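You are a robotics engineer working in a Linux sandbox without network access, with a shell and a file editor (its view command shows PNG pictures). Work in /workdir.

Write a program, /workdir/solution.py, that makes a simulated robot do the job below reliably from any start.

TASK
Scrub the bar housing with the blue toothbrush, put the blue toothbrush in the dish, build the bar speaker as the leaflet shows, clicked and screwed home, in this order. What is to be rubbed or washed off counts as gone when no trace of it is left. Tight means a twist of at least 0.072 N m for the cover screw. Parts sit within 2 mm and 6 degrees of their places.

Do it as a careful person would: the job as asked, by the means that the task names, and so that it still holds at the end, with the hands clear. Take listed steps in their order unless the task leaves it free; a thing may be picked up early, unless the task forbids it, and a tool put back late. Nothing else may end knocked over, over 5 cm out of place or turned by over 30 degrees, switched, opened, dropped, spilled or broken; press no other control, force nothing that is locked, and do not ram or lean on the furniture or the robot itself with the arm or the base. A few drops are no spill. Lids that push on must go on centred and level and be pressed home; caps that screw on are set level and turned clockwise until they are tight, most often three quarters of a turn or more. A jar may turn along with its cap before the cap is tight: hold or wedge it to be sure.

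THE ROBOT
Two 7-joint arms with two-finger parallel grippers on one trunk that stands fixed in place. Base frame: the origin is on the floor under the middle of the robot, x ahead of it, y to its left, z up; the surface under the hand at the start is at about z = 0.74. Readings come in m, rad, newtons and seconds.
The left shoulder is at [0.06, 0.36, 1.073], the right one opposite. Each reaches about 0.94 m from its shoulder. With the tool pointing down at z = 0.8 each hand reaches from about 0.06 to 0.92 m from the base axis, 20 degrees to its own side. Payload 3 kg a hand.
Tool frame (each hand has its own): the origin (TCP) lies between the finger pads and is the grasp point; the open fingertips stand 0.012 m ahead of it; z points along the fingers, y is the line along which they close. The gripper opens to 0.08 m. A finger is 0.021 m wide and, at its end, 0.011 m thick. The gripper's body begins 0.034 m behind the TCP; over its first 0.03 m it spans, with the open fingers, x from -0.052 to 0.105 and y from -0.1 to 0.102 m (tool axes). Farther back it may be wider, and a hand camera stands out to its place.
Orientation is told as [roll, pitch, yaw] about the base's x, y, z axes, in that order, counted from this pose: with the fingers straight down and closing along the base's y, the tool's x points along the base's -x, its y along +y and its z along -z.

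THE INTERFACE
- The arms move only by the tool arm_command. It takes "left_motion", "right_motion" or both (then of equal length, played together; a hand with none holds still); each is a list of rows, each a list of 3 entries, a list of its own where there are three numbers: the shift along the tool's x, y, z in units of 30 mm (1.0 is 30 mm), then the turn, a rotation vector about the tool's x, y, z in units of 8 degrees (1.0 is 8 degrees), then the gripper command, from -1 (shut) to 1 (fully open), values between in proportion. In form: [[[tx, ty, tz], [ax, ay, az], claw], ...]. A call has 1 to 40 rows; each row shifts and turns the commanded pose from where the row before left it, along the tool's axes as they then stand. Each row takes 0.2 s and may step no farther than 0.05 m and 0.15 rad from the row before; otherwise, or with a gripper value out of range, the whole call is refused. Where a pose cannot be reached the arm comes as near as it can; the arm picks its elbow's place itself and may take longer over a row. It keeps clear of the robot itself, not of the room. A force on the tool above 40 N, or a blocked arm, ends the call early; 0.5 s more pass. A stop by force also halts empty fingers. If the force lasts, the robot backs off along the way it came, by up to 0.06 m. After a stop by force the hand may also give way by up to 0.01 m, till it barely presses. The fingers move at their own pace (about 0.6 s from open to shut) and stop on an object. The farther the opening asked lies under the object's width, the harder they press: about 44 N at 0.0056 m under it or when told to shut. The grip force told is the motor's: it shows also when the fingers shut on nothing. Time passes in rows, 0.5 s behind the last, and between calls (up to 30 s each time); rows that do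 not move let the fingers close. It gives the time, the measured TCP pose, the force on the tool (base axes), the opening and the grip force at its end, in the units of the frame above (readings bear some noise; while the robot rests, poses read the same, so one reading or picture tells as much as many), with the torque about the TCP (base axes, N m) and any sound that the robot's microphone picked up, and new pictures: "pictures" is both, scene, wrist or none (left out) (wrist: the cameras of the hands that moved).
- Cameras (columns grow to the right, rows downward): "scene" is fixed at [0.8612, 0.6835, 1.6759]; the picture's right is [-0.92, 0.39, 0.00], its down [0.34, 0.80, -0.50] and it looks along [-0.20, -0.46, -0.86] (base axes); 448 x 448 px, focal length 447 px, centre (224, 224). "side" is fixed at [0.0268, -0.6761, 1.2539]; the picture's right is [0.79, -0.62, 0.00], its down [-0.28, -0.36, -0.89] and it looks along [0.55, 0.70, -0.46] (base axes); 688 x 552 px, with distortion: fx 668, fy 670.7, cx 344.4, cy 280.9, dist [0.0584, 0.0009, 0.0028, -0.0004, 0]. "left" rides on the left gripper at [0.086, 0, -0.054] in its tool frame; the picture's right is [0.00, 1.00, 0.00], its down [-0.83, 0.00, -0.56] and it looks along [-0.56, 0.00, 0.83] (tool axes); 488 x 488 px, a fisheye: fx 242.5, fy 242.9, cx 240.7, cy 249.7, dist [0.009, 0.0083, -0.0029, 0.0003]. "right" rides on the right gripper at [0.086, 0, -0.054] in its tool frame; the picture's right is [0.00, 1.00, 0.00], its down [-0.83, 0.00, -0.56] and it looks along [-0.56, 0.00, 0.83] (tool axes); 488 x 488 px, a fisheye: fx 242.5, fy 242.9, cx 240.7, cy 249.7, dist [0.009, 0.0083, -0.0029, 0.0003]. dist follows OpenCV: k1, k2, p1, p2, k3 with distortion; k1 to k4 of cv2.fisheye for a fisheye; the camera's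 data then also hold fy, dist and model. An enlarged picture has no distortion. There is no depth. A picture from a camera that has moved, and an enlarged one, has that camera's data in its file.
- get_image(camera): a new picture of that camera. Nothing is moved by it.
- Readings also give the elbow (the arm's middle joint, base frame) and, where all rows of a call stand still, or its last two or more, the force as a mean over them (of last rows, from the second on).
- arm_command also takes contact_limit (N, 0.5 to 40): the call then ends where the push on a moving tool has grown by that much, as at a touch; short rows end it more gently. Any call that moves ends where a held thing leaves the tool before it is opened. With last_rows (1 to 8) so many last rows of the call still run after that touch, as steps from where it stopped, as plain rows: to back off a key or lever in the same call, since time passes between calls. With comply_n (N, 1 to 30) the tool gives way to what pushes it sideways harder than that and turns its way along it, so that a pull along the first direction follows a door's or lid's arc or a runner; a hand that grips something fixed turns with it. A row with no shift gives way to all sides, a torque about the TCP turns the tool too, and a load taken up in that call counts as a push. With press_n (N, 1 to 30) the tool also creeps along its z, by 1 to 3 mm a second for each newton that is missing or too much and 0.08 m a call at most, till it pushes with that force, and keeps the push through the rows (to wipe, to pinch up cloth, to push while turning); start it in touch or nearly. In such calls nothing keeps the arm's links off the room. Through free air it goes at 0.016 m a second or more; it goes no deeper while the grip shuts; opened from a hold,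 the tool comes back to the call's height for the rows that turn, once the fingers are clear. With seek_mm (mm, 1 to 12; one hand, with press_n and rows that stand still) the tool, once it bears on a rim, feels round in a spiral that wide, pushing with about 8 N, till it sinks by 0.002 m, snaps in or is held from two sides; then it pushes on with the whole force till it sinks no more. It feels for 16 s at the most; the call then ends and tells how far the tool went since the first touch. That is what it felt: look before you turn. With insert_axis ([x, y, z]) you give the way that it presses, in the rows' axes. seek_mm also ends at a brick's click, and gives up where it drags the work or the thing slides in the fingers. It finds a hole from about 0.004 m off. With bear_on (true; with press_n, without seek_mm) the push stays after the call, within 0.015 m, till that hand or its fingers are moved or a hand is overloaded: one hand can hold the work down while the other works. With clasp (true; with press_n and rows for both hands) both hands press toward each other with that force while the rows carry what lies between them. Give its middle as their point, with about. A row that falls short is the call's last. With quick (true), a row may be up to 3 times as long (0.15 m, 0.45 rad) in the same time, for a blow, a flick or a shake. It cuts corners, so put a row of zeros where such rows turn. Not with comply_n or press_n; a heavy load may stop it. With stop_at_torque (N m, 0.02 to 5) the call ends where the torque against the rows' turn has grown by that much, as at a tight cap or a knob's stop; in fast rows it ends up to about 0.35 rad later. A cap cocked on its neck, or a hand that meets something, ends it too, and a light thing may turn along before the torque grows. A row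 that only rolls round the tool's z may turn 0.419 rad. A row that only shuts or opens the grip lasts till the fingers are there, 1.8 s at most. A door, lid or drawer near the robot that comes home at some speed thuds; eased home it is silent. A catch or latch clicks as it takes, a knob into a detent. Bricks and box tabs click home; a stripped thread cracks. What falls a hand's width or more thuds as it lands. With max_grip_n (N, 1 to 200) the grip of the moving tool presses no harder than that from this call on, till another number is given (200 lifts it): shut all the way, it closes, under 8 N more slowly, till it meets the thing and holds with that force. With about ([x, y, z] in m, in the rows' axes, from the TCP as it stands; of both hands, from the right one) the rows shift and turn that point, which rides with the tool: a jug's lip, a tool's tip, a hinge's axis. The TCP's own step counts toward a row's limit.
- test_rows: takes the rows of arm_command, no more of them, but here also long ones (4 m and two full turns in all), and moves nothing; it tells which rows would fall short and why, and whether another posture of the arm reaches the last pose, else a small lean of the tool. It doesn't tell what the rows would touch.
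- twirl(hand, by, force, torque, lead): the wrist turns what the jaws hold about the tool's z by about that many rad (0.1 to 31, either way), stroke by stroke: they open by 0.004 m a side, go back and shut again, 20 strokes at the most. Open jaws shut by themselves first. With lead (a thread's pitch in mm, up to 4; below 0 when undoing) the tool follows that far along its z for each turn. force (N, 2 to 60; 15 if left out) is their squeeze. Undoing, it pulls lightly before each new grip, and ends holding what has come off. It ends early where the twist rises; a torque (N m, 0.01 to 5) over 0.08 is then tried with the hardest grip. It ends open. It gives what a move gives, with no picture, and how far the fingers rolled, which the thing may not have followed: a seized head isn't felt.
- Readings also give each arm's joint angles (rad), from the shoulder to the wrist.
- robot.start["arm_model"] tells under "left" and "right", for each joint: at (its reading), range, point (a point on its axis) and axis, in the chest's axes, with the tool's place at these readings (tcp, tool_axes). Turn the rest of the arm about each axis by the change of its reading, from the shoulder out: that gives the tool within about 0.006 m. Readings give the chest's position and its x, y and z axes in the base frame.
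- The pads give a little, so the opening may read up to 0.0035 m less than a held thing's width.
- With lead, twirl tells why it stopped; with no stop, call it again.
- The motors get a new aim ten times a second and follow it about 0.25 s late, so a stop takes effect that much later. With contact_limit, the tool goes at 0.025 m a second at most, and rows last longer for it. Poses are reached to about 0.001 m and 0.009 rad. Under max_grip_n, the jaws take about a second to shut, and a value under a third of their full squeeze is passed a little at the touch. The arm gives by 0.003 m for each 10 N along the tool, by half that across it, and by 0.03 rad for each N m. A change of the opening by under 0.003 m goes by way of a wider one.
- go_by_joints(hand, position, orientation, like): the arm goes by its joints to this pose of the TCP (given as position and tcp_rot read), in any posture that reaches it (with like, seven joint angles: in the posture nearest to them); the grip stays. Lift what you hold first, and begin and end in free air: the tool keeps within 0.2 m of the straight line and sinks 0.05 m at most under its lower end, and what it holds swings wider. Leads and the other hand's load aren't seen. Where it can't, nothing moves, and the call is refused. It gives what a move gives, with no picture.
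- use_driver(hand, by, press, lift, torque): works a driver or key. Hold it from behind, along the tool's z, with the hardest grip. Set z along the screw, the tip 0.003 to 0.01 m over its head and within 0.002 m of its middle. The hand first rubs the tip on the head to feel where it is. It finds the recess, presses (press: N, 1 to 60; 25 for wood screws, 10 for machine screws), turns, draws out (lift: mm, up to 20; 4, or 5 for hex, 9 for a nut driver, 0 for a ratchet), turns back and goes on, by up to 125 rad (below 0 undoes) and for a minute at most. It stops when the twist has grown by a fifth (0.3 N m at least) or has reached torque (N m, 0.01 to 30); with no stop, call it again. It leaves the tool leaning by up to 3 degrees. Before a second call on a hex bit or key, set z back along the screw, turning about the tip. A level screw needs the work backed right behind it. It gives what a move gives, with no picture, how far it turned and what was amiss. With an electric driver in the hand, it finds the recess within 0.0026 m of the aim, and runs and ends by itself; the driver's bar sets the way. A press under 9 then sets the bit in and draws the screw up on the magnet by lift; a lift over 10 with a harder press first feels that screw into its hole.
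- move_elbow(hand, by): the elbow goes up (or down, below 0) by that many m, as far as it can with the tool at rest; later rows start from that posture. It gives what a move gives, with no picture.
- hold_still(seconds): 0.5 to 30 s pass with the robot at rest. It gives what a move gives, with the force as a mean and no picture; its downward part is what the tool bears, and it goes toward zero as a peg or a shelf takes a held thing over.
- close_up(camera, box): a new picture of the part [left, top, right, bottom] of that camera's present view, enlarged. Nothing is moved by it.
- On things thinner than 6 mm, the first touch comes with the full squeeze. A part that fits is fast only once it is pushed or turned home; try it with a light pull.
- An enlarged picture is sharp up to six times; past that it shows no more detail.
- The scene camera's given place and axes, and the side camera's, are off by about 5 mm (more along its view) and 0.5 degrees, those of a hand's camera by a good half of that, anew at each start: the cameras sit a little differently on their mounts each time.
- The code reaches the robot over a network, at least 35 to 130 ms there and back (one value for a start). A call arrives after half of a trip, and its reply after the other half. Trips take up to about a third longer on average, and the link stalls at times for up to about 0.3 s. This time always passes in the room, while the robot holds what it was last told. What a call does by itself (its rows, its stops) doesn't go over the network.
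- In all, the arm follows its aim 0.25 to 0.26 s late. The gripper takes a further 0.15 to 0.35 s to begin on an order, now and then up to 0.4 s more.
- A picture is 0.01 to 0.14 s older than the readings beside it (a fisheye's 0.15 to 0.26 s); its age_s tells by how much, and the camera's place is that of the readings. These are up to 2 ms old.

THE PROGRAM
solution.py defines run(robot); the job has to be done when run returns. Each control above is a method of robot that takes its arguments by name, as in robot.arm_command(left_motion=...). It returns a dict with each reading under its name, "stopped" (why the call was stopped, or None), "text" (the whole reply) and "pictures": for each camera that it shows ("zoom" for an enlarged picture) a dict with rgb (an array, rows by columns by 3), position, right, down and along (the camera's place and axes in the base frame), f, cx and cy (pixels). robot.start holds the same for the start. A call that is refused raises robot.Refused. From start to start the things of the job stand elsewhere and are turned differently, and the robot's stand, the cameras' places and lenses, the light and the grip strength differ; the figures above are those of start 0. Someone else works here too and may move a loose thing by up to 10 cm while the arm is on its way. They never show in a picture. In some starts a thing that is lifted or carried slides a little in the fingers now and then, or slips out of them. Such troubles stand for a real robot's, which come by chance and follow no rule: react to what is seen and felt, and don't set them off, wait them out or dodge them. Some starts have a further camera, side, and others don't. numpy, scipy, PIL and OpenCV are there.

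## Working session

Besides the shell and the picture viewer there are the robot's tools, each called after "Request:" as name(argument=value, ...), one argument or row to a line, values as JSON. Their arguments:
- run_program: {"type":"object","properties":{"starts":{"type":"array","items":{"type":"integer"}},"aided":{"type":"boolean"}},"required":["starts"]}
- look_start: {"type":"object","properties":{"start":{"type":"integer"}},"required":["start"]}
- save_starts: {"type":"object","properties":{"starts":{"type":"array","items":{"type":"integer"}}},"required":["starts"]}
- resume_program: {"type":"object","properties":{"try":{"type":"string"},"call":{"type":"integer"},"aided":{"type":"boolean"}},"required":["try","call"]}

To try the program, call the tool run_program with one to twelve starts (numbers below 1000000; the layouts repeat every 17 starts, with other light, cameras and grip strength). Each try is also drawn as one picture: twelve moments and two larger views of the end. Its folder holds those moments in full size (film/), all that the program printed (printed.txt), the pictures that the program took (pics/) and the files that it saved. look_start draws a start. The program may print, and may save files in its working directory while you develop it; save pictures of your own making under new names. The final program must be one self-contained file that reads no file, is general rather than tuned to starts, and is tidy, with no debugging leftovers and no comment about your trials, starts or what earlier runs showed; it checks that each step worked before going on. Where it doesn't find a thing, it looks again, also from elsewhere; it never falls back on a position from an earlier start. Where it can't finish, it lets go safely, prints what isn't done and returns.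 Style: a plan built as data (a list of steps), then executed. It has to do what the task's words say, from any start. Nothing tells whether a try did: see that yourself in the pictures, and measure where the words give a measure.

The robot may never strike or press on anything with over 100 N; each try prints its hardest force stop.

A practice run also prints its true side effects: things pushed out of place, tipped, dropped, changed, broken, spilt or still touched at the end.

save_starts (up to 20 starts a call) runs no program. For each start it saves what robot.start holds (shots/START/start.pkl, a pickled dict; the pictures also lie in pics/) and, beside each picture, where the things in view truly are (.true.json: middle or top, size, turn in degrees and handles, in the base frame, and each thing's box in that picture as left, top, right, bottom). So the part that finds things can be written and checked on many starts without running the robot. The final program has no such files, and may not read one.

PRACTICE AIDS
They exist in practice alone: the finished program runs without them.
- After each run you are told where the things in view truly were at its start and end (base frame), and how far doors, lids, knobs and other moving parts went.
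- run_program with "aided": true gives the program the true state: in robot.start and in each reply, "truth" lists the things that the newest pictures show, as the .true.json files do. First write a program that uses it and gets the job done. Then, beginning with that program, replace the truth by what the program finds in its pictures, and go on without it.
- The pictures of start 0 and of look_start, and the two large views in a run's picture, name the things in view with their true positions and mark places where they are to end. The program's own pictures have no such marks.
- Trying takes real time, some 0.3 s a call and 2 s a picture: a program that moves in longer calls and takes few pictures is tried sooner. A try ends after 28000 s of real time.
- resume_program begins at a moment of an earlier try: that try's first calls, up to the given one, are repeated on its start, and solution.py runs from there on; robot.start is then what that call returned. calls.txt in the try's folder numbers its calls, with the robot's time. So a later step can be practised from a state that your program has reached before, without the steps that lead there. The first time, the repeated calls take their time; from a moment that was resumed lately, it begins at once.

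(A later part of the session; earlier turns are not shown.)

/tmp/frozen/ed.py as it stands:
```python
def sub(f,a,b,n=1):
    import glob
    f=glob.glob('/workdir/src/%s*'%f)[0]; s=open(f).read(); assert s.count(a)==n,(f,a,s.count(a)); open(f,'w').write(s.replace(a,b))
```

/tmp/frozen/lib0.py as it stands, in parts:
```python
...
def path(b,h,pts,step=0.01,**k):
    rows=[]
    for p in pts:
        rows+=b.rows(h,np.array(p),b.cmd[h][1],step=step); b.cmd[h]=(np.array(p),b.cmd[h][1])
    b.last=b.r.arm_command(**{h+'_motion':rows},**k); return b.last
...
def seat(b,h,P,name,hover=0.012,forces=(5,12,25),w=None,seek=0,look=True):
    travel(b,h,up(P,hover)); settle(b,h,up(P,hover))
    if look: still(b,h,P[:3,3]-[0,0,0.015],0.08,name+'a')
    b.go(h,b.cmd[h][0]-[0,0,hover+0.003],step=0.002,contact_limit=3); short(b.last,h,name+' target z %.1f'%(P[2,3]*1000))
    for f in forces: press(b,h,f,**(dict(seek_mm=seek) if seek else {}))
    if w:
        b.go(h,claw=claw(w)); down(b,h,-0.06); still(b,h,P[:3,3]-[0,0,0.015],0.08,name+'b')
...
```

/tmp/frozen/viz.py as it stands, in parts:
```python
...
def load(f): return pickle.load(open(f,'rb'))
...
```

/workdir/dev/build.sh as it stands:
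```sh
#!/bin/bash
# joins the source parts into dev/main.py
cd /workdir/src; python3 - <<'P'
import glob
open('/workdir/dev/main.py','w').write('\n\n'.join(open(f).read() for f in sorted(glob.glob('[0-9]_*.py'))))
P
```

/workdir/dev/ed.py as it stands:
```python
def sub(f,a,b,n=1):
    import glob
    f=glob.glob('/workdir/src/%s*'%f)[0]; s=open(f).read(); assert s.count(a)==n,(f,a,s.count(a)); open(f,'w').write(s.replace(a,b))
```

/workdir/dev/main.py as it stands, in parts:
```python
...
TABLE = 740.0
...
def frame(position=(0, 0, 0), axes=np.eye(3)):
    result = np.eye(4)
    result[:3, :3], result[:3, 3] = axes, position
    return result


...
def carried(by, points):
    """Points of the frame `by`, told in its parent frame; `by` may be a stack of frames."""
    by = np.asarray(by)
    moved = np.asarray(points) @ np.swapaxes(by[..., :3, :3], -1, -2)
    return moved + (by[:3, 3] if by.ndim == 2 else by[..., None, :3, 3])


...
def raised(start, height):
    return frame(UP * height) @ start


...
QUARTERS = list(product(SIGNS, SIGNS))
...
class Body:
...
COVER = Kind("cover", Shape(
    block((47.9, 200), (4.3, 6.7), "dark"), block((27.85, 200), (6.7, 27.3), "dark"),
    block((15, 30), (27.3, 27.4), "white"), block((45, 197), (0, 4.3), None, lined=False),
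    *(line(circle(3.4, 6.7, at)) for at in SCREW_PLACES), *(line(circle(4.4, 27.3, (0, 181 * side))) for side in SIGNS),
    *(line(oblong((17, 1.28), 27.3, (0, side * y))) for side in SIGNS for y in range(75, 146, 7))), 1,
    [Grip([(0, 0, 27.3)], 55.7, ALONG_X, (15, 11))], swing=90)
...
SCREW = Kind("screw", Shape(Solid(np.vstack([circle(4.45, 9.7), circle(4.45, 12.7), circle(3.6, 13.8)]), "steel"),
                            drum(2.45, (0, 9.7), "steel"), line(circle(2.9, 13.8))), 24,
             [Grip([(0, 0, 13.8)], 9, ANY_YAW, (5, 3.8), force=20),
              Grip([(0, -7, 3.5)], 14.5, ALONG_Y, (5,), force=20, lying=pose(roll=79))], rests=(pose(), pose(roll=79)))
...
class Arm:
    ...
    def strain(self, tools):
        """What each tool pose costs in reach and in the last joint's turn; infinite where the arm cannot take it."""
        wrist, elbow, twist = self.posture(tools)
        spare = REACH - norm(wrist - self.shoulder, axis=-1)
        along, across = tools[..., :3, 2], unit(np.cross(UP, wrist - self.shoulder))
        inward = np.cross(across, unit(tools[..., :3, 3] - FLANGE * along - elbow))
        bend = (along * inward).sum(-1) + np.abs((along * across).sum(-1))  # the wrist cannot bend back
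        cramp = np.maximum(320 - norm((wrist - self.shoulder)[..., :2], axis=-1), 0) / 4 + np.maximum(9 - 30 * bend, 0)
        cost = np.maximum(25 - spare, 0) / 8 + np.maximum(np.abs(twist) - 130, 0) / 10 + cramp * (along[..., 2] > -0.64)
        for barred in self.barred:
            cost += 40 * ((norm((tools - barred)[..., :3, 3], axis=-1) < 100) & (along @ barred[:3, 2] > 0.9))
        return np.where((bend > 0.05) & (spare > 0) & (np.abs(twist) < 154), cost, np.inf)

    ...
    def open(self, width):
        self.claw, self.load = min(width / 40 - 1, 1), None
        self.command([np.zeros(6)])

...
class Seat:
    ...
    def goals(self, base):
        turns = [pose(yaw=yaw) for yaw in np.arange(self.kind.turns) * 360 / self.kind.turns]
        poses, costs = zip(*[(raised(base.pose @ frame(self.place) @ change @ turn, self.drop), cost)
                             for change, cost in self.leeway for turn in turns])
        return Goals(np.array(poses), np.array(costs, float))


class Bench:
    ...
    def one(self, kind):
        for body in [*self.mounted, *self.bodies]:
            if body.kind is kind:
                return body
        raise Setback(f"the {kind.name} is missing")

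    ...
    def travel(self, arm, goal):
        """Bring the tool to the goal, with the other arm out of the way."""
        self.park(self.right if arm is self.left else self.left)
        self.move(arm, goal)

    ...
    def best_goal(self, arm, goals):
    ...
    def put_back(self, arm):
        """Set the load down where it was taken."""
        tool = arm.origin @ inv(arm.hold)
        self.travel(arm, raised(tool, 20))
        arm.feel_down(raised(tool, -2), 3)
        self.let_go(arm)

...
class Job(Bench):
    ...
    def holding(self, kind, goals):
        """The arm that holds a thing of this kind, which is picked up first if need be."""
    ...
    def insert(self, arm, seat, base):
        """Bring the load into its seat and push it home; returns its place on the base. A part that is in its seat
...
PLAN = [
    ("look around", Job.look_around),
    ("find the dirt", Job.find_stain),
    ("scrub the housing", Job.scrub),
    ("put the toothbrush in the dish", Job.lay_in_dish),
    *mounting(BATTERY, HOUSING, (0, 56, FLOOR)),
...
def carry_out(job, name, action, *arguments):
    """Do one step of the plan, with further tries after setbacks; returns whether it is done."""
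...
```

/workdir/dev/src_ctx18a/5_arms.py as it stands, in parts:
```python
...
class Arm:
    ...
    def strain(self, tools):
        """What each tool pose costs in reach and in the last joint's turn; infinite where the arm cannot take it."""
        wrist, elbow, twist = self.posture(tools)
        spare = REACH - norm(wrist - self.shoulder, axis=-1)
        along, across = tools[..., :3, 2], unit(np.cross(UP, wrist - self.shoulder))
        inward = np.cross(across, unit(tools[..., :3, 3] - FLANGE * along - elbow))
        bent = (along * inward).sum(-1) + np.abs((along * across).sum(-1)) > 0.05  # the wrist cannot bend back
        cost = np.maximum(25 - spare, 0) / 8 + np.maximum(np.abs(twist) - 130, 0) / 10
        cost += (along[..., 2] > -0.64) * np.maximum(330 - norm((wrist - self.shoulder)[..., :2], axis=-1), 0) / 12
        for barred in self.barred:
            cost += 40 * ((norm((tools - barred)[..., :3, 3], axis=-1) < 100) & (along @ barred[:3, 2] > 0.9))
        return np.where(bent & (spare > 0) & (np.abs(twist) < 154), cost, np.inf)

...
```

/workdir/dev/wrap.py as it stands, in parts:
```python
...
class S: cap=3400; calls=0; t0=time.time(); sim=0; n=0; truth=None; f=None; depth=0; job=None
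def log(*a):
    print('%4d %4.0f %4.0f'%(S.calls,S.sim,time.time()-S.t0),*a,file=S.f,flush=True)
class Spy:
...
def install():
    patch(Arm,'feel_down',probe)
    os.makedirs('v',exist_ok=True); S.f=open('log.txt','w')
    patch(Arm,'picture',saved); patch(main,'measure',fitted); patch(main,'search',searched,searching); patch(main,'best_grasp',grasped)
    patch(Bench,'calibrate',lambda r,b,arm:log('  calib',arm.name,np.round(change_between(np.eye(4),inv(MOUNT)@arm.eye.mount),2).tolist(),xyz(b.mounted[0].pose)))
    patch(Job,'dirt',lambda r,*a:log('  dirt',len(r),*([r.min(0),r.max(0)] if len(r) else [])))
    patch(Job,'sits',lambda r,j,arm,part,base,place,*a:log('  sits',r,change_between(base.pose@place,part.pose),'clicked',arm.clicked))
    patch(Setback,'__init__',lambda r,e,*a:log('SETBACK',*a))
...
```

```bash
cd /workdir; export OMP_NUM_THREADS=1; python3 - <<'EOF'
import sys; sys.path.insert(0,'dev')
from ed import sub
sub('5','''        bend = (along * inward).sum(-1) + np.abs((along * across).sum(-1))  # the wrist cannot bend back
        cramp = np.maximum(320 - norm((wrist - self.shoulder)[..., :2], axis=-1), 0) / 4 + np.maximum(9 - 30 * bend, 0)
        cost = np.maximum(25 - spare, 0) / 8 + np.maximum(np.abs(twist) - 130, 0) / 10 + cramp * (along[..., 2] > -0.64)
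''','''        bent = (along * inward).sum(-1) + np.abs((along * across).sum(-1)) > 0.05  # the wrist cannot bend back
        cost = np.maximum(25 - spare, 0) / 8 + np.maximum(np.abs(twist) - 130, 0) / 10
        cost += (along[..., 2] > -0.64) * np.maximum(325 - norm((wrist - self.shoulder)[..., :2], axis=-1), 0) / 6
''')
sub('5','''np.where((bend > 0.05) & (spare > 0)''','''np.where(bent & (spare > 0)''')
EOF
grep -n "QUARTERS" src/*.py; sed -n 79,110p dev/wrap.py; cat dev/go; sed -n 372,380p runs/070_start33/calls.txt
```

```text
src/2_things.py:20:QUARTERS = list(product(SIGNS, SIGNS))
src/2_things.py:77:SCREW_PLACES = [(-38.5 * i, -181 * j) for i, j in QUARTERS]  # the easiest for the right arm last
src/2_things.py:91:    for i, j in QUARTERS:
src/2_things.py:144:    *(drum(3.5, (7.2, 8.6), "steel", (52 * i, 210 * j)) for i, j in QUARTERS)))
src/2_things.py:197:      for i, j in QUARTERS)), 2)
    patch(Setback,'__init__',lambda r,e,*a:log('SETBACK',*a))
def run(robot,state=None,first=0,last=999,steps=None,go_on=False,cap=3400,probe=0):
    S.cap=cap; S.probe=probe
    install(); spy=Spy(robot); main.print=lambda *a:None
    if state:
        job,first,S.calls,S.n=pickle.load(open(state,'rb')); r=spy.hold_still(seconds=.5)
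        for a in (job.left,job.right): a.robot,a.reading=spy,r; a.aim=a.tool
        for f in glob.glob(os.path.dirname(state)+'/v/v*.pkl'):
            if int(f[-7:-4])<=S.n: os.symlink(os.path.realpath(f),'v/'+os.path.basename(f))
    else: job=Job(spy)
    S.job=job; fails=0
    for number,step in enumerate(PLAN):
        if number<first or number>last or (steps and number not in steps): continue
        pickle.dump((job,number,S.calls,S.n),open('s%02d.pkl'%number,'wb')); log('STEP',number,step[0])
        S.step=step[0]
        try: ok=carry_out(job,*step); truth_line(job)
        except TimeoutError: print('time cap at',number); break
        except Exception: log(traceback.format_exc()); print(traceback.format_exc()[-600:]); ok=False
        if not ok:
            print('FAILED at',number,step[0])
            if number==0 or not go_on or (number>=23 and number<27 and fails): break
            fails+=number>=23
            if number<23 and (job.left.load or job.right.load) and not carry_out(job,*PLAN[-1]): break
    else: pickle.dump((job,min(last+1,number+1),S.calls,S.n),open('s%02d.pkl'%min(last+1,number+1),'wb'))
    print('calls',S.calls,'sim',S.sim,'real %.0f'%(time.time()-S.t0))
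#!/bin/bash
# go "wrap.run arguments": writes the dev stub ; go RUN STEP "more args": resume stub, prints try and call
bash /workdir/dev/build.sh
if [ $# -ge 2 ]; then d=$(ls -d /workdir/runs/$1*); f=$d/s$(printf %02d $2).pkl; a="state='$f',$3"
python3 -c "
import sys; sys.path.insert(0,'/workdir/dev'); import wrap,pickle; print('$(basename $d)','call',pickle.load(open('$f','rb'))[2])"
else a="$1"; python3 -c "import sys; sys.path.insert(0,'/workdir/dev'); import wrap"; fi
printf "import sys; sys.path.insert(0,'/workdir/dev')\nimport wrap\ndef run(robot): wrap.run(robot,$a)\n" > /workdir/solution.py
372 764.3 s hold_still
373 765.6 s arm_command
374 766.6 s arm_command
375 770.4 s arm_command
376 772.0 s hold_still
377 772.0 s close_up
378 776.1 s arm_command
379 779.0 s arm_command
380 780.6 s hold_still
```

```bash
cd /workdir; export OMP_NUM_THREADS=1; python3 - <<'EOF'
import sys; sys.path.insert(0,'dev')
from ed import sub
sub('2','''[(-38.5 * i, -181 * j) for i, j in QUARTERS]  # the easiest for the right arm last''','''[(-38.5 * i, 181 * j) for i, j in QUARTERS]  # the easiest for a slanted right hand last''')
EOF
bash dev/build.sh; python3 dev/check.py; cat > solution.py <<'EOF'
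import sys,pickle,traceback; sys.path.insert(0,'/workdir/dev')
import wrap
from wrap import *
def run(robot):
    S.cap=330; S.probe=0; S.t0=time.time(); S.step='x'
    install(); spy=Spy(robot); main.print=lambda *a:None
    job,first,S.calls,S.n=pickle.load(open('/workdir/runs/070_start33/s22.pkl','rb')); r=spy.hold_still(seconds=.5)
    for a in (job.left,job.right): a.robot,a.reading=spy,r; a.aim=a.tool
    job.right.claw=10.9/40-1
    job.bodies=[b for b in job.bodies if b.kind is not SCREW or b in job.mounted]
    job.bodies.append(Body(SCREW,frame((490.9,-494.9,TABLE+2.6),Rotation.from_euler('xyz',[78,0,-15],degrees=True).as_matrix())))
    job.at_work, job.placed, job.shunned, job.bumps = None, None, [], 0
    job.deadline=1e6
    try:
        cover=job.one(COVER); seat=PLAN[22][2]; log(seat.place)
        there=min((b for b in job.mounted if b.kind is SCREW),key=lambda b:norm(b.middle-carried(cover.pose,seat.place)))
        job.bodies.remove(there)
        arm=job.holding(SCREW,seat.goals(cover))
        goal=job.best_goal(arm,seat.goals(cover)); job.bodies.append(there)
        job.travel(arm,raised(goal@inv(arm.hold),30)); log('NEAR LEFT REACHED')
        job.put_back(arm)
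    except Exception: log(traceback.format_exc())
    try: print(carry_out(job,*PLAN[21]))
    except Exception: log(traceback.format_exc())
EOF
```

```text
long lines []
```

Request:
resume_program(
  try="070_start33",
  call=377,
)

```text
start 33: the program ran to its end; ended at 1095 s after 131 calls; force stops 0; side effects: none; picture: runs/072_start33/film.png
truly, at the start (base frame, m): blue toothbrush middle [0.71, 0.229, 0.758], turned -90.0 degrees; bar housing middle [0.465, 0.07, 0.764], turned -90.0 degrees; bar dish top [0.725, -0.015, 0.744], turned -90.0 degrees; bar cover middle [0.601, 0.067, 0.754], turned -93.0 degrees; driver gasket middle [0.439, 0.462, 0.752], turned -90.0 degrees; bar driver middle [0.609, 0.549, 0.753], turned 141.0 degrees; bass tube middle [0.365, 0.456, 0.755], turned -150.0 degrees; driver gasket middle [0.422, 0.367, 0.752], turned -91.0 degrees; bar driver middle [0.523, 0.357, 0.753], turned 90.0 degrees; bass tube middle [0.588, 0.463, 0.755], turned -162.0 degrees; bar battery middle [0.668, -0.436, 0.749], turned 102.0 degrees; main board middle [0.472, -0.408, 0.747], turned 87.0 degrees; driver clamp middle [0.753, 0.281, 0.751], turned -79.0 degrees; rubber foot middle [0.541, -0.247, 0.747], turned -168.0 degrees; driver clamp middle [0.625, 0.386, 0.751], turned 47.0 degrees; rubber foot middle [0.381, -0.39, 0.747], turned -149.0 degrees
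truly, at the end (base frame, m): blue toothbrush middle [0.71, 0.229, 0.758], turned -90.0 degrees; bar housing middle [0.465, 0.068, 0.764], turned -90.0 degrees; bar dish top [0.725, -0.015, 0.744], turned -90.0 degrees; bar cover middle [0.465, 0.069, 0.785], turned -90.0 degrees; driver gasket middle [0.439, 0.462, 0.752], turned -90.0 degrees; bar driver middle [0.609, 0.549, 0.753], turned 141.0 degrees; bass tube middle [0.365, 0.456, 0.755], turned -150.0 degrees; driver gasket middle [0.422, 0.367, 0.752], turned -91.0 degrees; bar driver middle [0.523, 0.357, 0.753], turned 90.0 degrees; bass tube middle [0.588, 0.463, 0.755], turned -162.0 degrees; bar battery middle [0.668, -0.436, 0.749], turned 102.0 degrees; main board middle [0.472, -0.408, 0.747], turned 87.0 degrees; driver clamp middle [0.753, 0.281, 0.751], turned -79.0 degrees; rubber foot middle [0.541, -0.247, 0.747], turned -168.0 degrees; driver clamp middle [0.625, 0.386, 0.751], turned 47.0 degrees; rubber foot middle [0.381, -0.39, 0.747], turned -149.0 degrees
False
```

```bash
cd /workdir; cut -c1-330 runs/072_start33/log.txt | grep -v "pic v" | head -150
```

```text
 202  774    1 (-38.5, 181, 2.3)
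 203  776    3    . arm r 4 [ 546.5 -501.3   89.6] [ 0.1 23.9  0.1] F [-0.1  0.   0.5] o11.1 q-9,27,-5 
 205  777    6   search screw v044
 206  779    8    . arm r 4 [ 546.  -500.8  168.7] [ 0.1 23.8  0. ] F [ 0.1  0.  -0.3] o11.1 q-9,18,-6 
 208  781   12   search screw | [ 407.3 -418.7    2.5   79.     0.    90.3] e0.22 c0.02 q0.04 v045
 209  785   15    . arm r 6 [ 510.7 -614.7  313.5] [0.3 0.  0.2] F [0.4 0.5 0.8] o11.1 q-17,-4,-12 
 210  789   19    . arm l 20 [461.  483.1 285.9] [  -0.2   23.9 -150.1] F [-0.4  0.1 -0.4] o80.3 q8,-30,-28 
 211  791   20    . go_ l 0 [461.1 482.8 285.7] [  -0.1   23.9 -150. ] F [-0.7  0.2  0.5] o80.3 q-5,-28,-14 
 214  795   25    . arm l 10 [730.5 482.4 284.6] [  -0.2   23.8 -150. ] F [0.2 0.6 0.6] o80.3 q1,17,-11 
 217  800   29    . arm l 8 [730.6 261.8 287.4] [  -0.2   23.9 -150. ] F [-0.9 -0.6  0.9] o80.3 q17,17,-7 
 220  804   35    . arm l 10 [461.1 265.9 284.3] [  -0.2   23.9 -150. ] F [-0.1  0.7 -0.2] o80.3 q20,-27,-3 
 223  810   43    . arm l 8 [460.   44.2 285. ] [  -0.2   23.9 -150. ] F [-0.5  0.6  0.6] o80.3 q29,-6,14 
 226  814   47    . arm l 10 [729.6  43.3 284.4] [  -0.3   23.8 -150. ] F [ 0.2  0.6 -0.2] o80.3 q22,31,9 
 229  821   53    . arm l 20 [511.6 612.4 316.7] [-0.1  0.2  0.1] F [-0.9 -0.3  0.8] o80.3 q-11,-4,-17 
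 230  827   56    . arm r 24 [ 719.9 -146.1  284.8] [   0.    24.3 -179.7] F [ 0.5 -0.4  0.3] o11.1 q9,19,10 
 233  831   60    . arm r 10 [ 454.  -165.3  284.1] [   0.    24.  -164.9] F [ 0.3 -0.1 -0.2] o11.1 q17,-24,11 
 236  842   68    . arm r 39 [ 496.9 -420.6  288.1] [  -0.1   24.  -105. ] F [-0.7 -0.6  0.3] o11.1 q-36,-15,19 
 239  851   75    . arm r 35 [ 725.2 -352.4  284.9] [  0.1  23.9 165.2] F [-0.1 -0.4  0.5] o11.1 q-24,15,26 
 240  853   76    . go_ r 0 [ 725.1 -352.4  285.1] [  0.1  24.2 165.4] F [-0.3  0.  -0.2] o11.1 q-3,14,5 
 242  854   90   search screw | [ 737.5 -260.3   -0.     0.     0.     0. ] e0.48 c0.60 q0.34 | [ 830.4 -443.5    2.5   79.     0.   -29.6] e0.31 c0.99 q0.28 | [ 355.1 -130.2    8.2    0.     0.     0. ] e0.25 c0.78 q0.16 | [ 396.4 -138.2    9.7   79.    -0.    29.4] e0.31 c0.34 q0.09 | [408.4 225.9   9.7  79.    0.  -89.8] e0.3
 243  872   99    . arm r 26 [ 804.8 -298.8  179.1] [ -0.2   8.2 -30.1] F [0.1 0.5 0.3] o11.1 q14,53,-17 
 244  876  101    . arm r 14 conta=6 [ 804.7 -299.8  110.1] [ -0.1   8.2 -30.1] F [0.3 0.9 0.3] o11.1 q13,58,-16 
 246  877  106   search screw | [ 738.5 -254.1    2.5   78.6    0.   -16.8] e0.57 c0.75 q0.41 v056
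 246  877  107   grasp screw right none
 246  877  108   grasp screw left none
 247  885  112    . arm r 13 [ 545.9 -501.3  153. ] [ 0.1 24.1  0. ] F [-0.2 -0.3  0.7] o11.1 q8,21,-23 
 249  887  115   grasp screw right none
 249  887  116   grasp screw left none
 249  887  117   grasp screw right none
 249  887  117   grasp screw left none
 250  893  121    . arm r 10 [ 663.8 -212.   289.8] [ -0.3  -5.6 -60.4] F [ 0.4 -0.4  0.4] o11.1 q32,15,-19 
 253  898  125    . arm r 13 [ 660.5 -229.1  290.4] [ 0.4 -5.8 29.8] F [0.6 0.2 0.5] o11.1 q20,11,-9 
 255  899  128   fit tool block [ 670.1 -265.1    0.     0.     0.    -0.1] d [-0.3 -0.4  0.  -0.   0.  -0.1] e0.49 c0.98 o1.00 n1675  v058 v059
 255  899  129   fit electric driver [ 670.2 -223.3    6.    -2.3    1.9  -75.9] d [  0.1  -0.2   0.   -0.7   3.1 -75.8] e0.12 c0.05 o0.85 n1860 BAD v058 v059
 255  899  129 SETBACK the electric driver is not in its block
 255  899  129 Traceback (most recent call last):
  File "solution.py", line 18, in run
    arm=job.holding(SCREW,seat.goals(cover))
  File "/workdir/dev/main.py", line 1785, in holding
    if not (self.set_aside(self.at_work) or self.rake_out()):
                                            ~~~~~~~~~~~~~^^
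  File "/workdir/dev/main.py", line 2112, in rake_out
    self.take_driver()
    ~~~~~~~~~~~~~~~~^^
  File "/workdir/dev/main.py", line 2010, in take_driver
    raise Setback("the electric driver is not in its block")
main.Setback: the electric driver is not in its block

 256  903  131    . arm r 9 [ 801.8 -300.8  175.9] [  0.    8.4 -30.3] F [ 0.5 -0.1 -1. ] o11.1 q14,52,-18 
 257  906  133    . arm r 14 conta=6 [ 803.9 -298.7  110.4] [  0.1   8.3 -30.2] F [0.  0.1 1.1] o11.1 q14,57,-16 
 259  908  138   search screw | [ 737.9 -254.2    2.5   78.8   -0.   -11.6] e0.59 c0.75 q0.42 v060
 259  908  139   grasp screw right none
 259  908  139   grasp screw left none
 260  916  145    . arm r 13 [ 544.  -502.5  149.4] [ 0.2 24.1 -0.1] F [-0.2 -0.2 -0.3] o11.1 q8,22,-24 
 262  918  148   grasp screw right none
 262  918  149   grasp screw left none
 262  918  149   grasp screw right none
 262  918  150   grasp screw left none
 263  924  154    . arm r 10 [ 666.7 -209.7  291.4] [ -0.1  -5.9 -59.9] F [ 0.3 -0.6  0.2] o11.1 q33,15,-19 
 266  929  159    . arm r 13 [ 659.  -230.4  290.4] [ 0.1 -6.  29.7] F [-0.4  0.1  0.2] o11.1 q21,11,-10 
 268  931  162   fit tool block [ 670.  -265.2    0.     0.     0.    -0.1] d [-0.  -0.1  0.  -0.  -0.  -0. ] e0.51 c0.98 o1.00 n1705  v062 v063
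 268  931  162   fit electric driver [ 670.3 -223.3    6.    -2.7    1.5  -78.6] d [  0.2  -0.1  -0.   -1.3   3.1 -78.5] e0.12 c0.04 o0.85 n1865 BAD v062 v063
 268  931  162 SETBACK the electric driver is not in its block
 268  931  163   grasp screw right none
 268  931  164   grasp screw left none
 269  936  167    . arm r 8 [ 514.6 -452.2  150. ] [ 0.4 24.  59.8] F [0.1 1.2 0.4] o11.1 q17,10,-23 
 271  937  171   grasp screw right none
 271  937  171   grasp screw left none
 271  937  172   grasp screw right none
 271  937  172   grasp screw left none
 272  945  177    . arm r 17 [ 658.4 -223.9  290.9] [ 0.  -5.8 -0.1] F [0.7 0.2 0.5] o11.1 q27,11,-14 
 275  950  182    . arm r 13 [ 670.1 -235.6  289.9] [ 0.2 -6.  89.7] F [-0.1 -0.6 -0.2] o11.1 q14,14,-4 
 277  951  185   fit tool block [ 670.  -265.1    0.     0.     0.    -0. ] d [-0.   0.1 -0.  -0.   0.   0.1] e0.69 c0.95 o1.00 n1300  v065 v066
 277  951  186   fit electric driver [ 669.7 -223.3    6.1    3.3    2.9  -91.6] d [ -0.3  -0.2   0.    4.9  -0.4 -91.6] e0.14 c0.02 o0.85 n1625 BAD v065 v066
 277  951  186 SETBACK the electric driver is not in its block
 277  951  186   grasp screw right none
 277  951  187   grasp screw left none
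 278  959  191    . arm r 20 [ 514.9 -548.8  150.9] [ -0.2  24.4 -60.3] F [0.1 0.4 0.4] o11.1 q3,20,-31 
 279  960  192    . go_ r 0 [ 515.1 -548.9  151.2] [ -0.3  24.3 -60.2] F [-0.6  1.  -0.1] o11.1 q-17,17,-9 
 281  962  195   grasp screw right none
 281  962  196   grasp screw left none
 281  962  197   grasp screw right none
 281  962  197   grasp screw left none
 282  968  201    . arm r 12 [ 666.2 -211.2  291. ] [  0.1  -5.7 -60.3] F [-0.3 -0.5 -0.3] o11.1 q12,14,4 
 285  972  205    . arm r 5 [ 658.7 -217.2  290.8] [  0.   -5.7 -30.2] F [0.  0.2 0.3] o11.1 q8,12,6 
 287  974  207   fit tool block [ 669.9 -264.6    0.     0.     0.    -0.1] d [-0.1  0.4  0.  -0.   0.  -0.1] e0.55 c0.99 o1.00 n1580  v068 v069
 287  974  208   fit electric driver [ 670.1 -222.8    6.2    3.7   -2.8   94.4] d [ 0.1 -0.2  0.2  5.1  0.9 94.6] e0.10 c0.10 o0.85 n1695 BAD v068 v069
 287  974  208 SETBACK the electric driver is not in its block
 287  974  209   grasp screw right none
 287  974  209   grasp screw left none
 288  981  213    . arm r 20 [ 458.3 -453.3  150.2] [  0.   23.9 120.1] F [-0.3 -0.5  0.2] o11.1 q-9,-5,-6 
 290  982  217   grasp screw right none
 290  982  218   grasp screw left none
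 290  982  219   grasp screw right none
 290  982  219   grasp screw left none
 291  990  224    . arm r 17 [ 664.8 -233.2  290.6] [-0.1 -6.2 59.8] F [ 0.2  0.3 -0.5] o11.1 q7,12,4 
 294  995  228    . arm r 13 [ 681.3 -229.6  290.5] [ -0.2  -6.1 149.9] F [-0.2 -0.3 -1.1] o11.1 q-1,20,13 
 296  997  231   fit tool block [ 670.6 -264.8    0.     0.     0.    -0.1] d [ 0.7 -0.2 -0.   0.  -0.   0. ] e0.62 c0.98 o1.00 n1605  v071 v072
 296  997  232   fit electric driver [ 671.  -222.8    5.8   -2.7    2.4  -90.2] d [  0.3  -0.   -0.3  -0.2   4.  -90. ] e0.14 c0.02 o0.85 n1595 BAD v071 v072
 296  997  232 SETBACK the electric driver is not in its block
 296  997  233   grasp screw right none
 296  997  233   grasp screw left none
 297 1007  241    . arm r 35 [ 457.6 -551.8  148. ] [  -0.1   24.2 -120.2] F [-0.2  0.2  1.2] o11.1 q-17,3,-14 
 299 1009  244   grasp screw right none
 299 1009  245   grasp screw left none
 299 1009  246   grasp screw right none
 299 1009  246   grasp screw left none
 300 1021  253    . arm r 39 [ 683.9 -221.6  291.4] [   0.    -5.9 -179.8] F [-0.7  0.2  0. ] o11.1 q-1,22,15 
 303 1030  260    . arm r 32 [ 663.9 -212.1  291.4] [  0.1  -5.9 -59.9] F [-0.2 -0.1  0. ] o11.1 q24,14,-10 
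 305 1031  263   fit tool block [ 670.6 -264.4    0.     0.     0.    -0. ] d [-0.1  0.5 -0.  -0.   0.   0.1] e0.54 c0.98 o1.00 n1660  v074 v075
 305 1031  263   fit electric driver [ 670.6 -222.3    5.9    1.3    1.2   90.1] d [-0.   0.1 -0.2  0.1  2.  90.1] e0.14 c0.04 o0.85 n1660 BAD v074 v075
 305 1031  263 SETBACK the electric driver is not in its block
 305 1031  264   grasp screw right none
 305 1031  265   grasp screw left none
 306 1037  268    . arm r 13 [ 535.9 -474.8  147.3] [ 0.1 23.9 30.2] F [-0.5 -0.4 -0.4] o11.1 q3,16,-12 
 308 1039  271   grasp screw right none
 308 1039  272   grasp screw left none
 308 1039  273   grasp screw right none
 308 1039  273   grasp screw left none
 309 1046  277    . arm r 17 [ 658.7 -215.4  292.8] [  0.2  -5.9 -29.8] F [-0.5  0.   1. ] o11.1 q19,11,-5 
 312 1052  282    . arm r 13 [ 664.6 -233.   290.3] [-0.1 -6.2 60. ] F [ 1.  -0.1 -0.6] o11.1 q8,12,3 
 314 1053  285   fit tool block [ 669.8 -264.9    0.     0.     0.    -0. ] d [-0.8 -0.5  0.  -0.   0.  -0. ] e0.54 c0.99 o1.00 n1495  v077 v078
 314 1053  285   fit electric driver [ 669.8 -223.2    6.     1.    -4.2   77.1] d [ 0.  -0.3 -0.   3.6 -2.9 77.1] e0.11 c0.07 o0.85 n1765 BAD v077 v078
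 314 1053  285 SETBACK the electric driver is not in its block
 314 1053  286   grasp screw right none
 314 1053  287   grasp screw left none
 315 1059  291    . arm r 13 [ 538.2 -530.4  148. ] [  0.3  24.2 -29.7] F [ 0.7  0.  -0.1] o11.1 q-4,22,-18 
 317 1061  294   grasp screw right none
 317 1061  295   grasp screw left none
 317 1061  296   grasp screw right none
 317 1061  296   grasp screw left none
 318 1067  300    . arm r 11 [ 662.  -210.5  292.7] [  0.3  -6.  -60. ] F [-0.2 -0.2 -0.5] o11.1 q24,14,-10 
 321 1072  304    . arm r 9 [ 659.4 -224.6  289.9] [ 0.3 -6.1  0.2] F [0.  0.1 0.2] o11.1 q17,11,-4 
 323 1073  307   fit tool block [ 670.  -265.1    0.     0.     0.    -0.1] d [ 0.2 -0.2  0.  -0.   0.  -0.1] e0.54 c0.97 o1.00 n1650  v080 v081
 323 1073  308   fit electric driver [ 670.2 -223.2    6.     1.8    2.8    7.8] d [ 0.2 -0.  -0.   1.6  2.9  7.9] e0.13 c0.03 o1.00 n1895 BAD v080 v081
 323 1073  308 SETBACK the electric driver is not in its block
 323 1073  309   grasp screw right none
 323 1073  309   grasp screw left none
 324 1079  313    . arm r 13 [ 489.1 -447.6  150.2] [-0.4 23.7 90.1] F [ 0.5  0.6 -1. ] o11.1 q5,1,-12 
 326 1081  316   grasp screw right none
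 326 1081  316   grasp screw left none
 326 1081  317   grasp screw right none
 326 1081  318   grasp screw left none
 327 1088  323    . arm r 17 [ 659.7 -227.4  289.6] [ 0.2 -6.2 29.9] F [-0.1 -0.1  0.2] o11.1 q14,11,-2 
 330 1093  328    . arm r 13 [ 675.8 -234.   290.6] [ -0.3  -6.2 120. ] F [ 0.3 -0.4  0.9] o11.1 q6,17,4 
 332 1094  331   fit tool block [ 670.5 -265.1    0.     0.     0.    -0.1] d [ 0.6 -0.  -0.   0.   0.   0. ] e0.62 c0.98 o1.00 n1580  v083 v084
 332 1094  331   fit electric driver [ 670.9 -222.7    6.     3.7   -5.1 -159.6] d [   0.3    0.4   -0.    -6.1   -6.4 -159.1] e0.15 c0.02 o0.85 n1785 BAD v083 v084
 332 1094  331 SETBACK the electric driver is not in its block
```

```bash
cd /workdir; bash dev/build.sh; python3 dev/check.py; cp dev/main.py solution.py; cp solution.py dev/solution_final_a.py; python3 -m py_compile solution.py && echo compiled; grep -n "open(\|pickle\|import wrap" solution.py | grep -v "\.open(\|def open(" ; wc -l solution.py
```

```text
long lines []
compiled
2189 solution.py
```

Request:
run_program(
  starts=[200,201,202,203,204,205],
)

```text
start 200: the program ran to its end; ended at 1787 s after 855 calls; force stops 0; side effects: none; picture: runs/073_start200/film.png
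truly, at the start (base frame, m): blue toothbrush middle [0.81, 0.179, 0.758], turned -90.0 degrees; bar housing middle [0.565, 0.02, 0.764], turned -90.0 degrees; bar dish top [0.825, -0.065, 0.744], turned -90.0 degrees; bar cover middle [0.688, 0.073, 0.754], turned -91.0 degrees; driver gasket middle [0.534, 0.419, 0.752], turned -82.0 degrees; bar driver middle [0.712, 0.472, 0.753], turned -86.0 degrees; bass tube middle [0.864, 0.445, 0.755], turned -99.0 degrees; driver gasket middle [0.53, 0.319, 0.752], turned -90.0 degrees; bar driver middle [0.643, 0.349, 0.753], turned -172.0 degrees; bass tube middle [0.801, 0.368, 0.755], turned 102.0 degrees; bar battery middle [0.755, -0.499, 0.749], turned 157.0 degrees; main board middle [0.5, -0.263, 0.754], turned 113.0 degrees; driver clamp middle [0.911, 0.297, 0.751], turned 39.0 degrees; rubber foot middle [0.65, -0.509, 0.747], turned 123.0 degrees; driver clamp middle [0.732, 0.365, 0.751], turned 93.0 degrees; rubber foot middle [0.686, -0.222, 0.748], turned 124.0 degrees
truly, at the end (base frame, m): blue toothbrush middle [0.818, -0.052, 0.749], turned -92.0 degrees; bar housing middle [0.565, 0.021, 0.764], turned -90.0 degrees; bar dish top [0.825, -0.065, 0.744], turned -90.0 degrees; bar cover middle [0.565, 0.021, 0.785], turned -90.0 degrees; driver gasket middle [0.565, 0.138, 0.755], turned -112.0 degrees; bar driver middle [0.565, 0.138, 0.771], turned -180.0 degrees; bass tube middle [0.564, 0.202, 0.768], turned 171.0 degrees; driver gasket middle [0.565, -0.098, 0.755], turned -120.0 degrees; bar driver middle [0.565, -0.097, 0.771], turned 90.0 degrees; bass tube middle [0.565, -0.16, 0.768], turned 42.0 degrees; bar battery middle [0.565, 0.077, 0.762], turned -90.0 degrees; main board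 middle [0.564, 0.021, 0.773], turned -90.0 degrees; driver clamp middle [0.565, -0.097, 0.782], turned 90.0 degrees; rubber foot middle [0.565, 0.202, 0.801], turned -176.0 degrees; driver clamp middle [0.565, 0.139, 0.782], turned 90.0 degrees; rubber foot middle [0.565, -0.16, 0.801], turned 78.0 degrees
fit the driver: the driver is no longer where it was seen
fit the rubber foot: the right arm met something on its way to the rubber foot
fit the rubber foot: the right arm met something on its way to the rubber foot
fit the rubber foot: the right arm met something on its way to the rubber foot
fit the screw: the screw is no longer where it was seen
fit the screw: the screw is no longer where it was seen
fit the screw: the screw is no longer where it was seen
fit the screw: the screw is no longer where it was seen
fit the screw: the screw is no longer where it was seen
fit the screw: the screw is no longer where it was seen
fit the screw: the screw is no longer where it was seen
fit the screw: the screw is no longer where it was seen
Not done: fit the screw; tighten a cover screw; tighten a cover screw; tighten a cover screw; tighten a cover screw; put the electric driver back

start 201: the program ran to its end; ended at 2309 s after 1127 calls; force stops 5, the hardest at 40 N; side effects: none; picture: runs/073_start201/film.png
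truly, at the start (base frame, m): blue toothbrush middle [0.81, 0.129, 0.758], turned -90.0 degrees; bar housing middle [0.565, -0.03, 0.764], turned -90.0 degrees; bar dish top [0.825, -0.115, 0.744], turned -90.0 degrees; bar cover middle [0.701, -0.004, 0.754], turned -94.0 degrees; driver gasket middle [0.53, 0.361, 0.752], turned -90.0 degrees; bar driver middle [0.677, 0.423, 0.753], turned -138.0 degrees; bass tube middle [0.84, 0.311, 0.755], turned 23.0 degrees; driver gasket middle [0.533, 0.271, 0.752], turned -92.0 degrees; bar driver middle [0.861, 0.397, 0.753], turned -109.0 degrees; bass tube middle [0.586, 0.21, 0.755], turned 83.0 degrees; bar battery middle [0.57, -0.578, 0.749], turned -105.0 degrees; main board middle [0.558, -0.498, 0.747], turned -76.0 degrees; driver clamp middle [0.669, 0.301, 0.751], turned -39.0 degrees; rubber foot middle [0.574, -0.394, 0.747], turned 78.0 degrees; driver clamp middle [0.565, 0.441, 0.751], turned -179.0 degrees; rubber foot middle [0.48, -0.318, 0.747], turned -157.0 degrees
truly, at the end (base frame, m): blue toothbrush middle [0.814, -0.101, 0.749], turned -92.0 degrees; bar housing middle [0.564, -0.032, 0.764], turned -90.0 degrees; bar dish top [0.825, -0.115, 0.744], turned -90.0 degrees; bar cover middle [0.564, -0.032, 0.785], turned -90.0 degrees; driver gasket middle [0.563, 0.086, 0.755], turned -135.0 degrees; bar driver middle [0.563, 0.086, 0.771], turned -180.0 degrees; bass tube middle [0.564, 0.149, 0.768], turned -7.0 degrees; driver gasket middle [0.563, -0.15, 0.755], turned -124.0 degrees; bar driver middle [0.563, -0.15, 0.771], turned -93.0 degrees; bass tube middle [0.563, -0.213, 0.768], turned 70.0 degrees; bar battery middle [0.563, 0.024, 0.762], turned -90.0 degrees; main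 board middle [0.563, -0.032, 0.773], turned -90.0 degrees; driver clamp middle [0.563, -0.15, 0.782], turned -90.0 degrees; rubber foot middle [0.564, -0.213, 0.801], turned 93.0 degrees; driver clamp middle [0.564, 0.086, 0.782], turned 90.0 degrees; rubber foot middle [0.563, 0.149, 0.801], turned -112.0 degrees
fit the battery: the battery is no longer where it was seen
fit the screw: the right arm did not get through: stopped in row 9 (right hand): the force on the tool passed its limit at 40 N (the readings are from after the stop); the commanded pose is now the measured one
fit the screw: the screw cannot be set down as it is held
The job is done.

start 202: the program ran to its end; ended at 2568 s after 1156 calls; force stops 3, the hardest at 40 N; side effects: none; picture: runs/073_start202/film.png
truly, at the start (base frame, m): blue toothbrush middle [0.81, 0.129, 0.758], turned -90.0 degrees; bar housing middle [0.565, -0.03, 0.764], turned -90.0 degrees; bar dish top [0.825, -0.115, 0.744], turned -90.0 degrees; bar cover middle [0.704, 0.014, 0.754], turned -92.0 degrees; driver gasket middle [0.529, 0.362, 0.752], turned -79.0 degrees; bar driver middle [0.933, 0.277, 0.753], turned 49.0 degrees; bass tube middle [0.81, 0.305, 0.755], turned -141.0 degrees; driver gasket middle [0.53, 0.269, 0.752], turned -90.0 degrees; bar driver middle [0.638, 0.3, 0.753], turned -37.0 degrees; bass tube middle [0.751, 0.451, 0.755], turned -138.0 degrees; bar battery middle [0.465, -0.114, 0.749], turned 176.0 degrees; main board middle [0.705, -0.307, 0.755], turned 95.0 degrees; driver clamp middle [0.68, 0.441, 0.751], turned -102.0 degrees; rubber foot middle [0.549, -0.532, 0.747], turned 1.0 degrees; driver clamp middle [0.891, 0.378, 0.751], turned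 -162.0 degrees; rubber foot middle [0.49, -0.3, 0.747], turned 170.0 degrees
truly, at the end (base frame, m): blue toothbrush middle [0.808, -0.103, 0.749], turned -90.0 degrees; bar housing middle [0.564, -0.031, 0.764], turned -90.0 degrees; bar dish top [0.825, -0.115, 0.744], turned -90.0 degrees; bar cover middle [0.563, -0.032, 0.785], turned -90.0 degrees; driver gasket middle [0.564, 0.086, 0.755], turned -109.0 degrees; bar driver middle [0.563, -0.149, 0.771], turned -88.0 degrees; bass tube middle [0.563, -0.213, 0.768], turned 169.0 degrees; driver gasket middle [0.563, -0.149, 0.755], turned -91.0 degrees; bar driver middle [0.563, 0.087, 0.771], turned -88.0 degrees; bass tube middle [0.563, 0.149, 0.768], turned -180.0 degrees; bar battery middle [0.563, 0.025, 0.762], turned -90.0 degrees; main board middle [0.563, -0.032, 0.773], turned -90.0 degrees; driver clamp middle [0.564, 0.087, 0.782], turned -90.0 degrees; rubber foot middle [0.563, -0.213, 0.801], turned 31.0 degrees; driver clamp middle [0.564, -0.149, 0.782], turned 90.0 degrees; rubber foot middle [0.563, 0.149, 0.801], turned -159.0 degrees
fit the gasket: the gasket does not go home
fit the driver: the driver does not go home
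fit the driver: the driver does not go home
fit the driver: the driver does not go home
fit the driver: the driver does not go home
fit the screw: the right arm met something on its way to the screw
The job is done.

start 203: the program ran to its end; ended at 2275 s after 1080 calls; force stops 4, the hardest at 40 N; side effects: none; picture: runs/073_start203/film.png
truly, at the start (base frame, m): blue toothbrush middle [0.71, 0.229, 0.758], turned -90.0 degrees; bar housing middle [0.465, 0.07, 0.764], turned -90.0 degrees; bar dish top [0.725, -0.015, 0.744], turned -90.0 degrees; bar cover middle [0.601, 0.067, 0.754], turned -93.0 degrees; driver gasket middle [0.439, 0.462, 0.752], turned -90.0 degrees; bar driver middle [0.609, 0.549, 0.753], turned 141.0 degrees; bass tube middle [0.365, 0.456, 0.755], turned -150.0 degrees; driver gasket middle [0.422, 0.367, 0.752], turned -91.0 degrees; bar driver middle [0.523, 0.357, 0.753], turned 90.0 degrees; bass tube middle [0.588, 0.463, 0.755], turned -162.0 degrees; bar battery middle [0.668, -0.436, 0.749], turned 102.0 degrees; main board middle [0.472, -0.408, 0.747], turned 87.0 degrees; driver clamp middle [0.753, 0.281, 0.751], turned -79.0 degrees; rubber foot middle [0.541, -0.247, 0.747], turned -168.0 degrees; driver clamp middle [0.625, 0.386, 0.751], turned 47.0 degrees; rubber foot middle [0.381, -0.39, 0.747], turned -149.0 degrees
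truly, at the end (base frame, m): blue toothbrush middle [0.717, -0.014, 0.749], turned -90.0 degrees; bar housing middle [0.464, 0.07, 0.764], turned -90.0 degrees; bar dish top [0.724, -0.015, 0.744], turned -90.0 degrees; bar cover middle [0.465, 0.07, 0.785], turned -90.0 degrees; driver gasket middle [0.466, 0.188, 0.755], turned 106.0 degrees; bar driver middle [0.466, 0.188, 0.771], turned -91.0 degrees; bass tube middle [0.463, -0.111, 0.768], turned 150.0 degrees; driver gasket middle [0.463, -0.048, 0.755], turned -122.0 degrees; bar driver middle [0.463, -0.048, 0.771], turned -91.0 degrees; bass tube middle [0.466, 0.251, 0.768], turned 152.0 degrees; bar battery middle [0.465, 0.126, 0.762], turned -91.0 degrees; main board middle [0.464, 0.07, 0.773], turned -90.0 degrees; driver clamp middle [0.464, -0.048, 0.782], turned -91.0 degrees; rubber foot middle [0.464, -0.111, 0.801], turned -155.0 degrees; driver clamp middle [0.465, 0.188, 0.782], turned 89.0 degrees; rubber foot middle [0.466, 0.251, 0.801], turned -89.0 degrees
fit the battery: the battery does not go home
fit the battery: the battery does not go home
fit the battery: the battery does not go home
fit the gasket: the gasket does not go home
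The job is done.

start 204: the program ran to its end; ended at 1835 s after 904 calls; force stops 3, the hardest at 40 N; side effects: none; picture: runs/073_start204/film.png
truly, at the start (base frame, m): blue toothbrush middle [0.76, 0.229, 0.758], turned -90.0 degrees; bar housing middle [0.515, 0.07, 0.764], turned -90.0 degrees; bar dish top [0.775, -0.015, 0.744], turned -90.0 degrees; bar cover middle [0.659, 0.106, 0.754], turned -90.0 degrees; driver gasket middle [0.484, 0.464, 0.752], turned -92.0 degrees; bar driver middle [0.666, 0.408, 0.753], turned 30.0 degrees; bass tube middle [0.628, 0.512, 0.755], turned -124.0 degrees; driver gasket middle [0.48, 0.369, 0.752], turned -90.0 degrees; bar driver middle [0.724, 0.572, 0.753], turned 50.0 degrees; bass tube middle [0.783, 0.385, 0.755], turned 30.0 degrees; bar battery middle [0.553, -0.242, 0.749], turned -18.0 degrees; main board middle [0.446, -0.249, 0.754], turned 166.0 degrees; driver clamp middle [0.423, 0.151, 0.751], turned -94.0 degrees; rubber foot middle [0.526, -0.362, 0.747], turned -3.0 degrees; driver clamp middle [0.887, 0.376, 0.751], turned -130.0 degrees; rubber foot middle [0.481, -0.375, 0.747], turned -113.0 degrees
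truly, at the end (base frame, m): blue toothbrush middle [0.764, -0.013, 0.749], turned -91.0 degrees; bar housing middle [0.514, 0.069, 0.764], turned -90.0 degrees; bar dish top [0.771, -0.015, 0.744], turned -89.0 degrees; bar cover middle [0.514, 0.069, 0.785], turned -90.0 degrees; driver gasket middle [0.515, 0.187, 0.755], turned -123.0 degrees; bar driver middle [0.513, -0.049, 0.771], turned -91.0 degrees; bass tube middle [0.515, 0.25, 0.768], turned 177.0 degrees; driver gasket middle [0.513, -0.049, 0.755], turned -137.0 degrees; bar driver middle [0.515, 0.187, 0.771], turned -91.0 degrees; bass tube middle [0.513, -0.112, 0.768], turned -16.0 degrees; bar battery middle [0.515, 0.125, 0.762], turned 90.0 degrees; main board middle [0.514, 0.069, 0.773], turned -90.0 degrees; driver clamp middle [0.514, -0.049, 0.782], turned -90.0 degrees; rubber foot middle [0.513, -0.112, 0.801], turned 27.0 degrees; driver clamp middle [0.514, 0.187, 0.782], turned 90.0 degrees; rubber foot middle [0.514, 0.25, 0.801], turned -50.0 degrees
The job is done.

start 205: the program ran to its end; ended at 1925 s after 906 calls; force stops 0; side effects: none; picture: runs/073_start205/film.png
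truly, at the start (base frame, m): blue toothbrush middle [0.66, 0.229, 0.758], turned -90.0 degrees; bar housing middle [0.415, 0.07, 0.764], turned -90.0 degrees; bar dish top [0.675, -0.015, 0.744], turned -90.0 degrees; bar cover middle [0.57, 0.107, 0.754], turned -88.0 degrees; driver gasket middle [0.38, 0.464, 0.752], turned -95.0 degrees; bar driver middle [0.55, 0.426, 0.753], turned 97.0 degrees; bass tube middle [0.558, 0.347, 0.755], turned -127.0 degrees; driver gasket middle [0.38, 0.374, 0.752], turned -85.0 degrees; bar driver middle [0.762, 0.361, 0.753], turned 6.0 degrees; bass tube middle [0.695, 0.556, 0.755], turned -91.0 degrees; bar battery middle [0.434, -0.24, 0.749], turned 22.0 degrees; main board middle [0.354, -0.262, 0.755], turned -170.0 degrees; driver clamp middle [0.655, 0.458, 0.751], turned -80.0 degrees; rubber foot middle [0.436, -0.399, 0.747], turned -37.0 degrees; driver clamp middle [0.481, 0.538, 0.751], turned -124.0 degrees; rubber foot middle [0.592, -0.409, 0.747], turned 82.0 degrees
truly, at the end (base frame, m): blue toothbrush middle [0.675, -0.014, 0.749], turned -90.0 degrees; bar housing middle [0.415, 0.056, 0.771], turned -90.0 degrees; bar dish top [0.675, -0.015, 0.744], turned -90.0 degrees; bar cover middle [0.415, 0.057, 0.791], turned -90.0 degrees; driver gasket middle [0.414, 0.174, 0.758], turned -140.0 degrees; bar driver middle [0.415, 0.174, 0.774], turned 90.0 degrees; bass tube middle [0.416, -0.125, 0.78], turned -165.0 degrees; driver gasket middle [0.416, -0.062, 0.765], turned -112.0 degrees; bar driver middle [0.416, -0.062, 0.781], turned -85.0 degrees; bass tube middle [0.414, 0.236, 0.769], turned -152.0 degrees; bar battery middle [0.414, 0.112, 0.766], turned 90.0 degrees; main board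 middle [0.415, 0.056, 0.78], turned -90.0 degrees; driver clamp middle [0.415, -0.062, 0.792], turned -90.0 degrees; rubber foot middle [0.414, 0.238, 0.801], turned 24.0 degrees; driver clamp middle [0.414, 0.174, 0.785], turned 90.0 degrees; rubber foot middle [0.416, -0.124, 0.812], turned 127.0 degrees
fit the screw: the right hand met something on its way down
fit the screw: the screw slipped out of the fingers
fit the screw: the screw does not go home
fit the screw: the screw is no longer where it was seen
fit the screw: the right arm met something on its way to the screw
fit the screw: the screw is no longer where it was seen
fit the screw: the screw is no longer where it was seen
fit the screw: the screw is no longer where it was seen
Not done: fit the screw; fit the screw; tighten a cover screw; tighten a cover screw; tighten a cover screw; tighten a cover screw; put the electric driver back
```

```bash
cd /workdir; cmp solution.py dev/solution_final_a.py && echo "solution.py is the file that was run"; ls runs/073_start20*/film.png
```

```text
solution.py is the file that was run
runs/073_start200/film.png
runs/073_start201/film.png
runs/073_start202/film.png
runs/073_start203/film.png
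runs/073_start204/film.png
runs/073_start205/film.png
```

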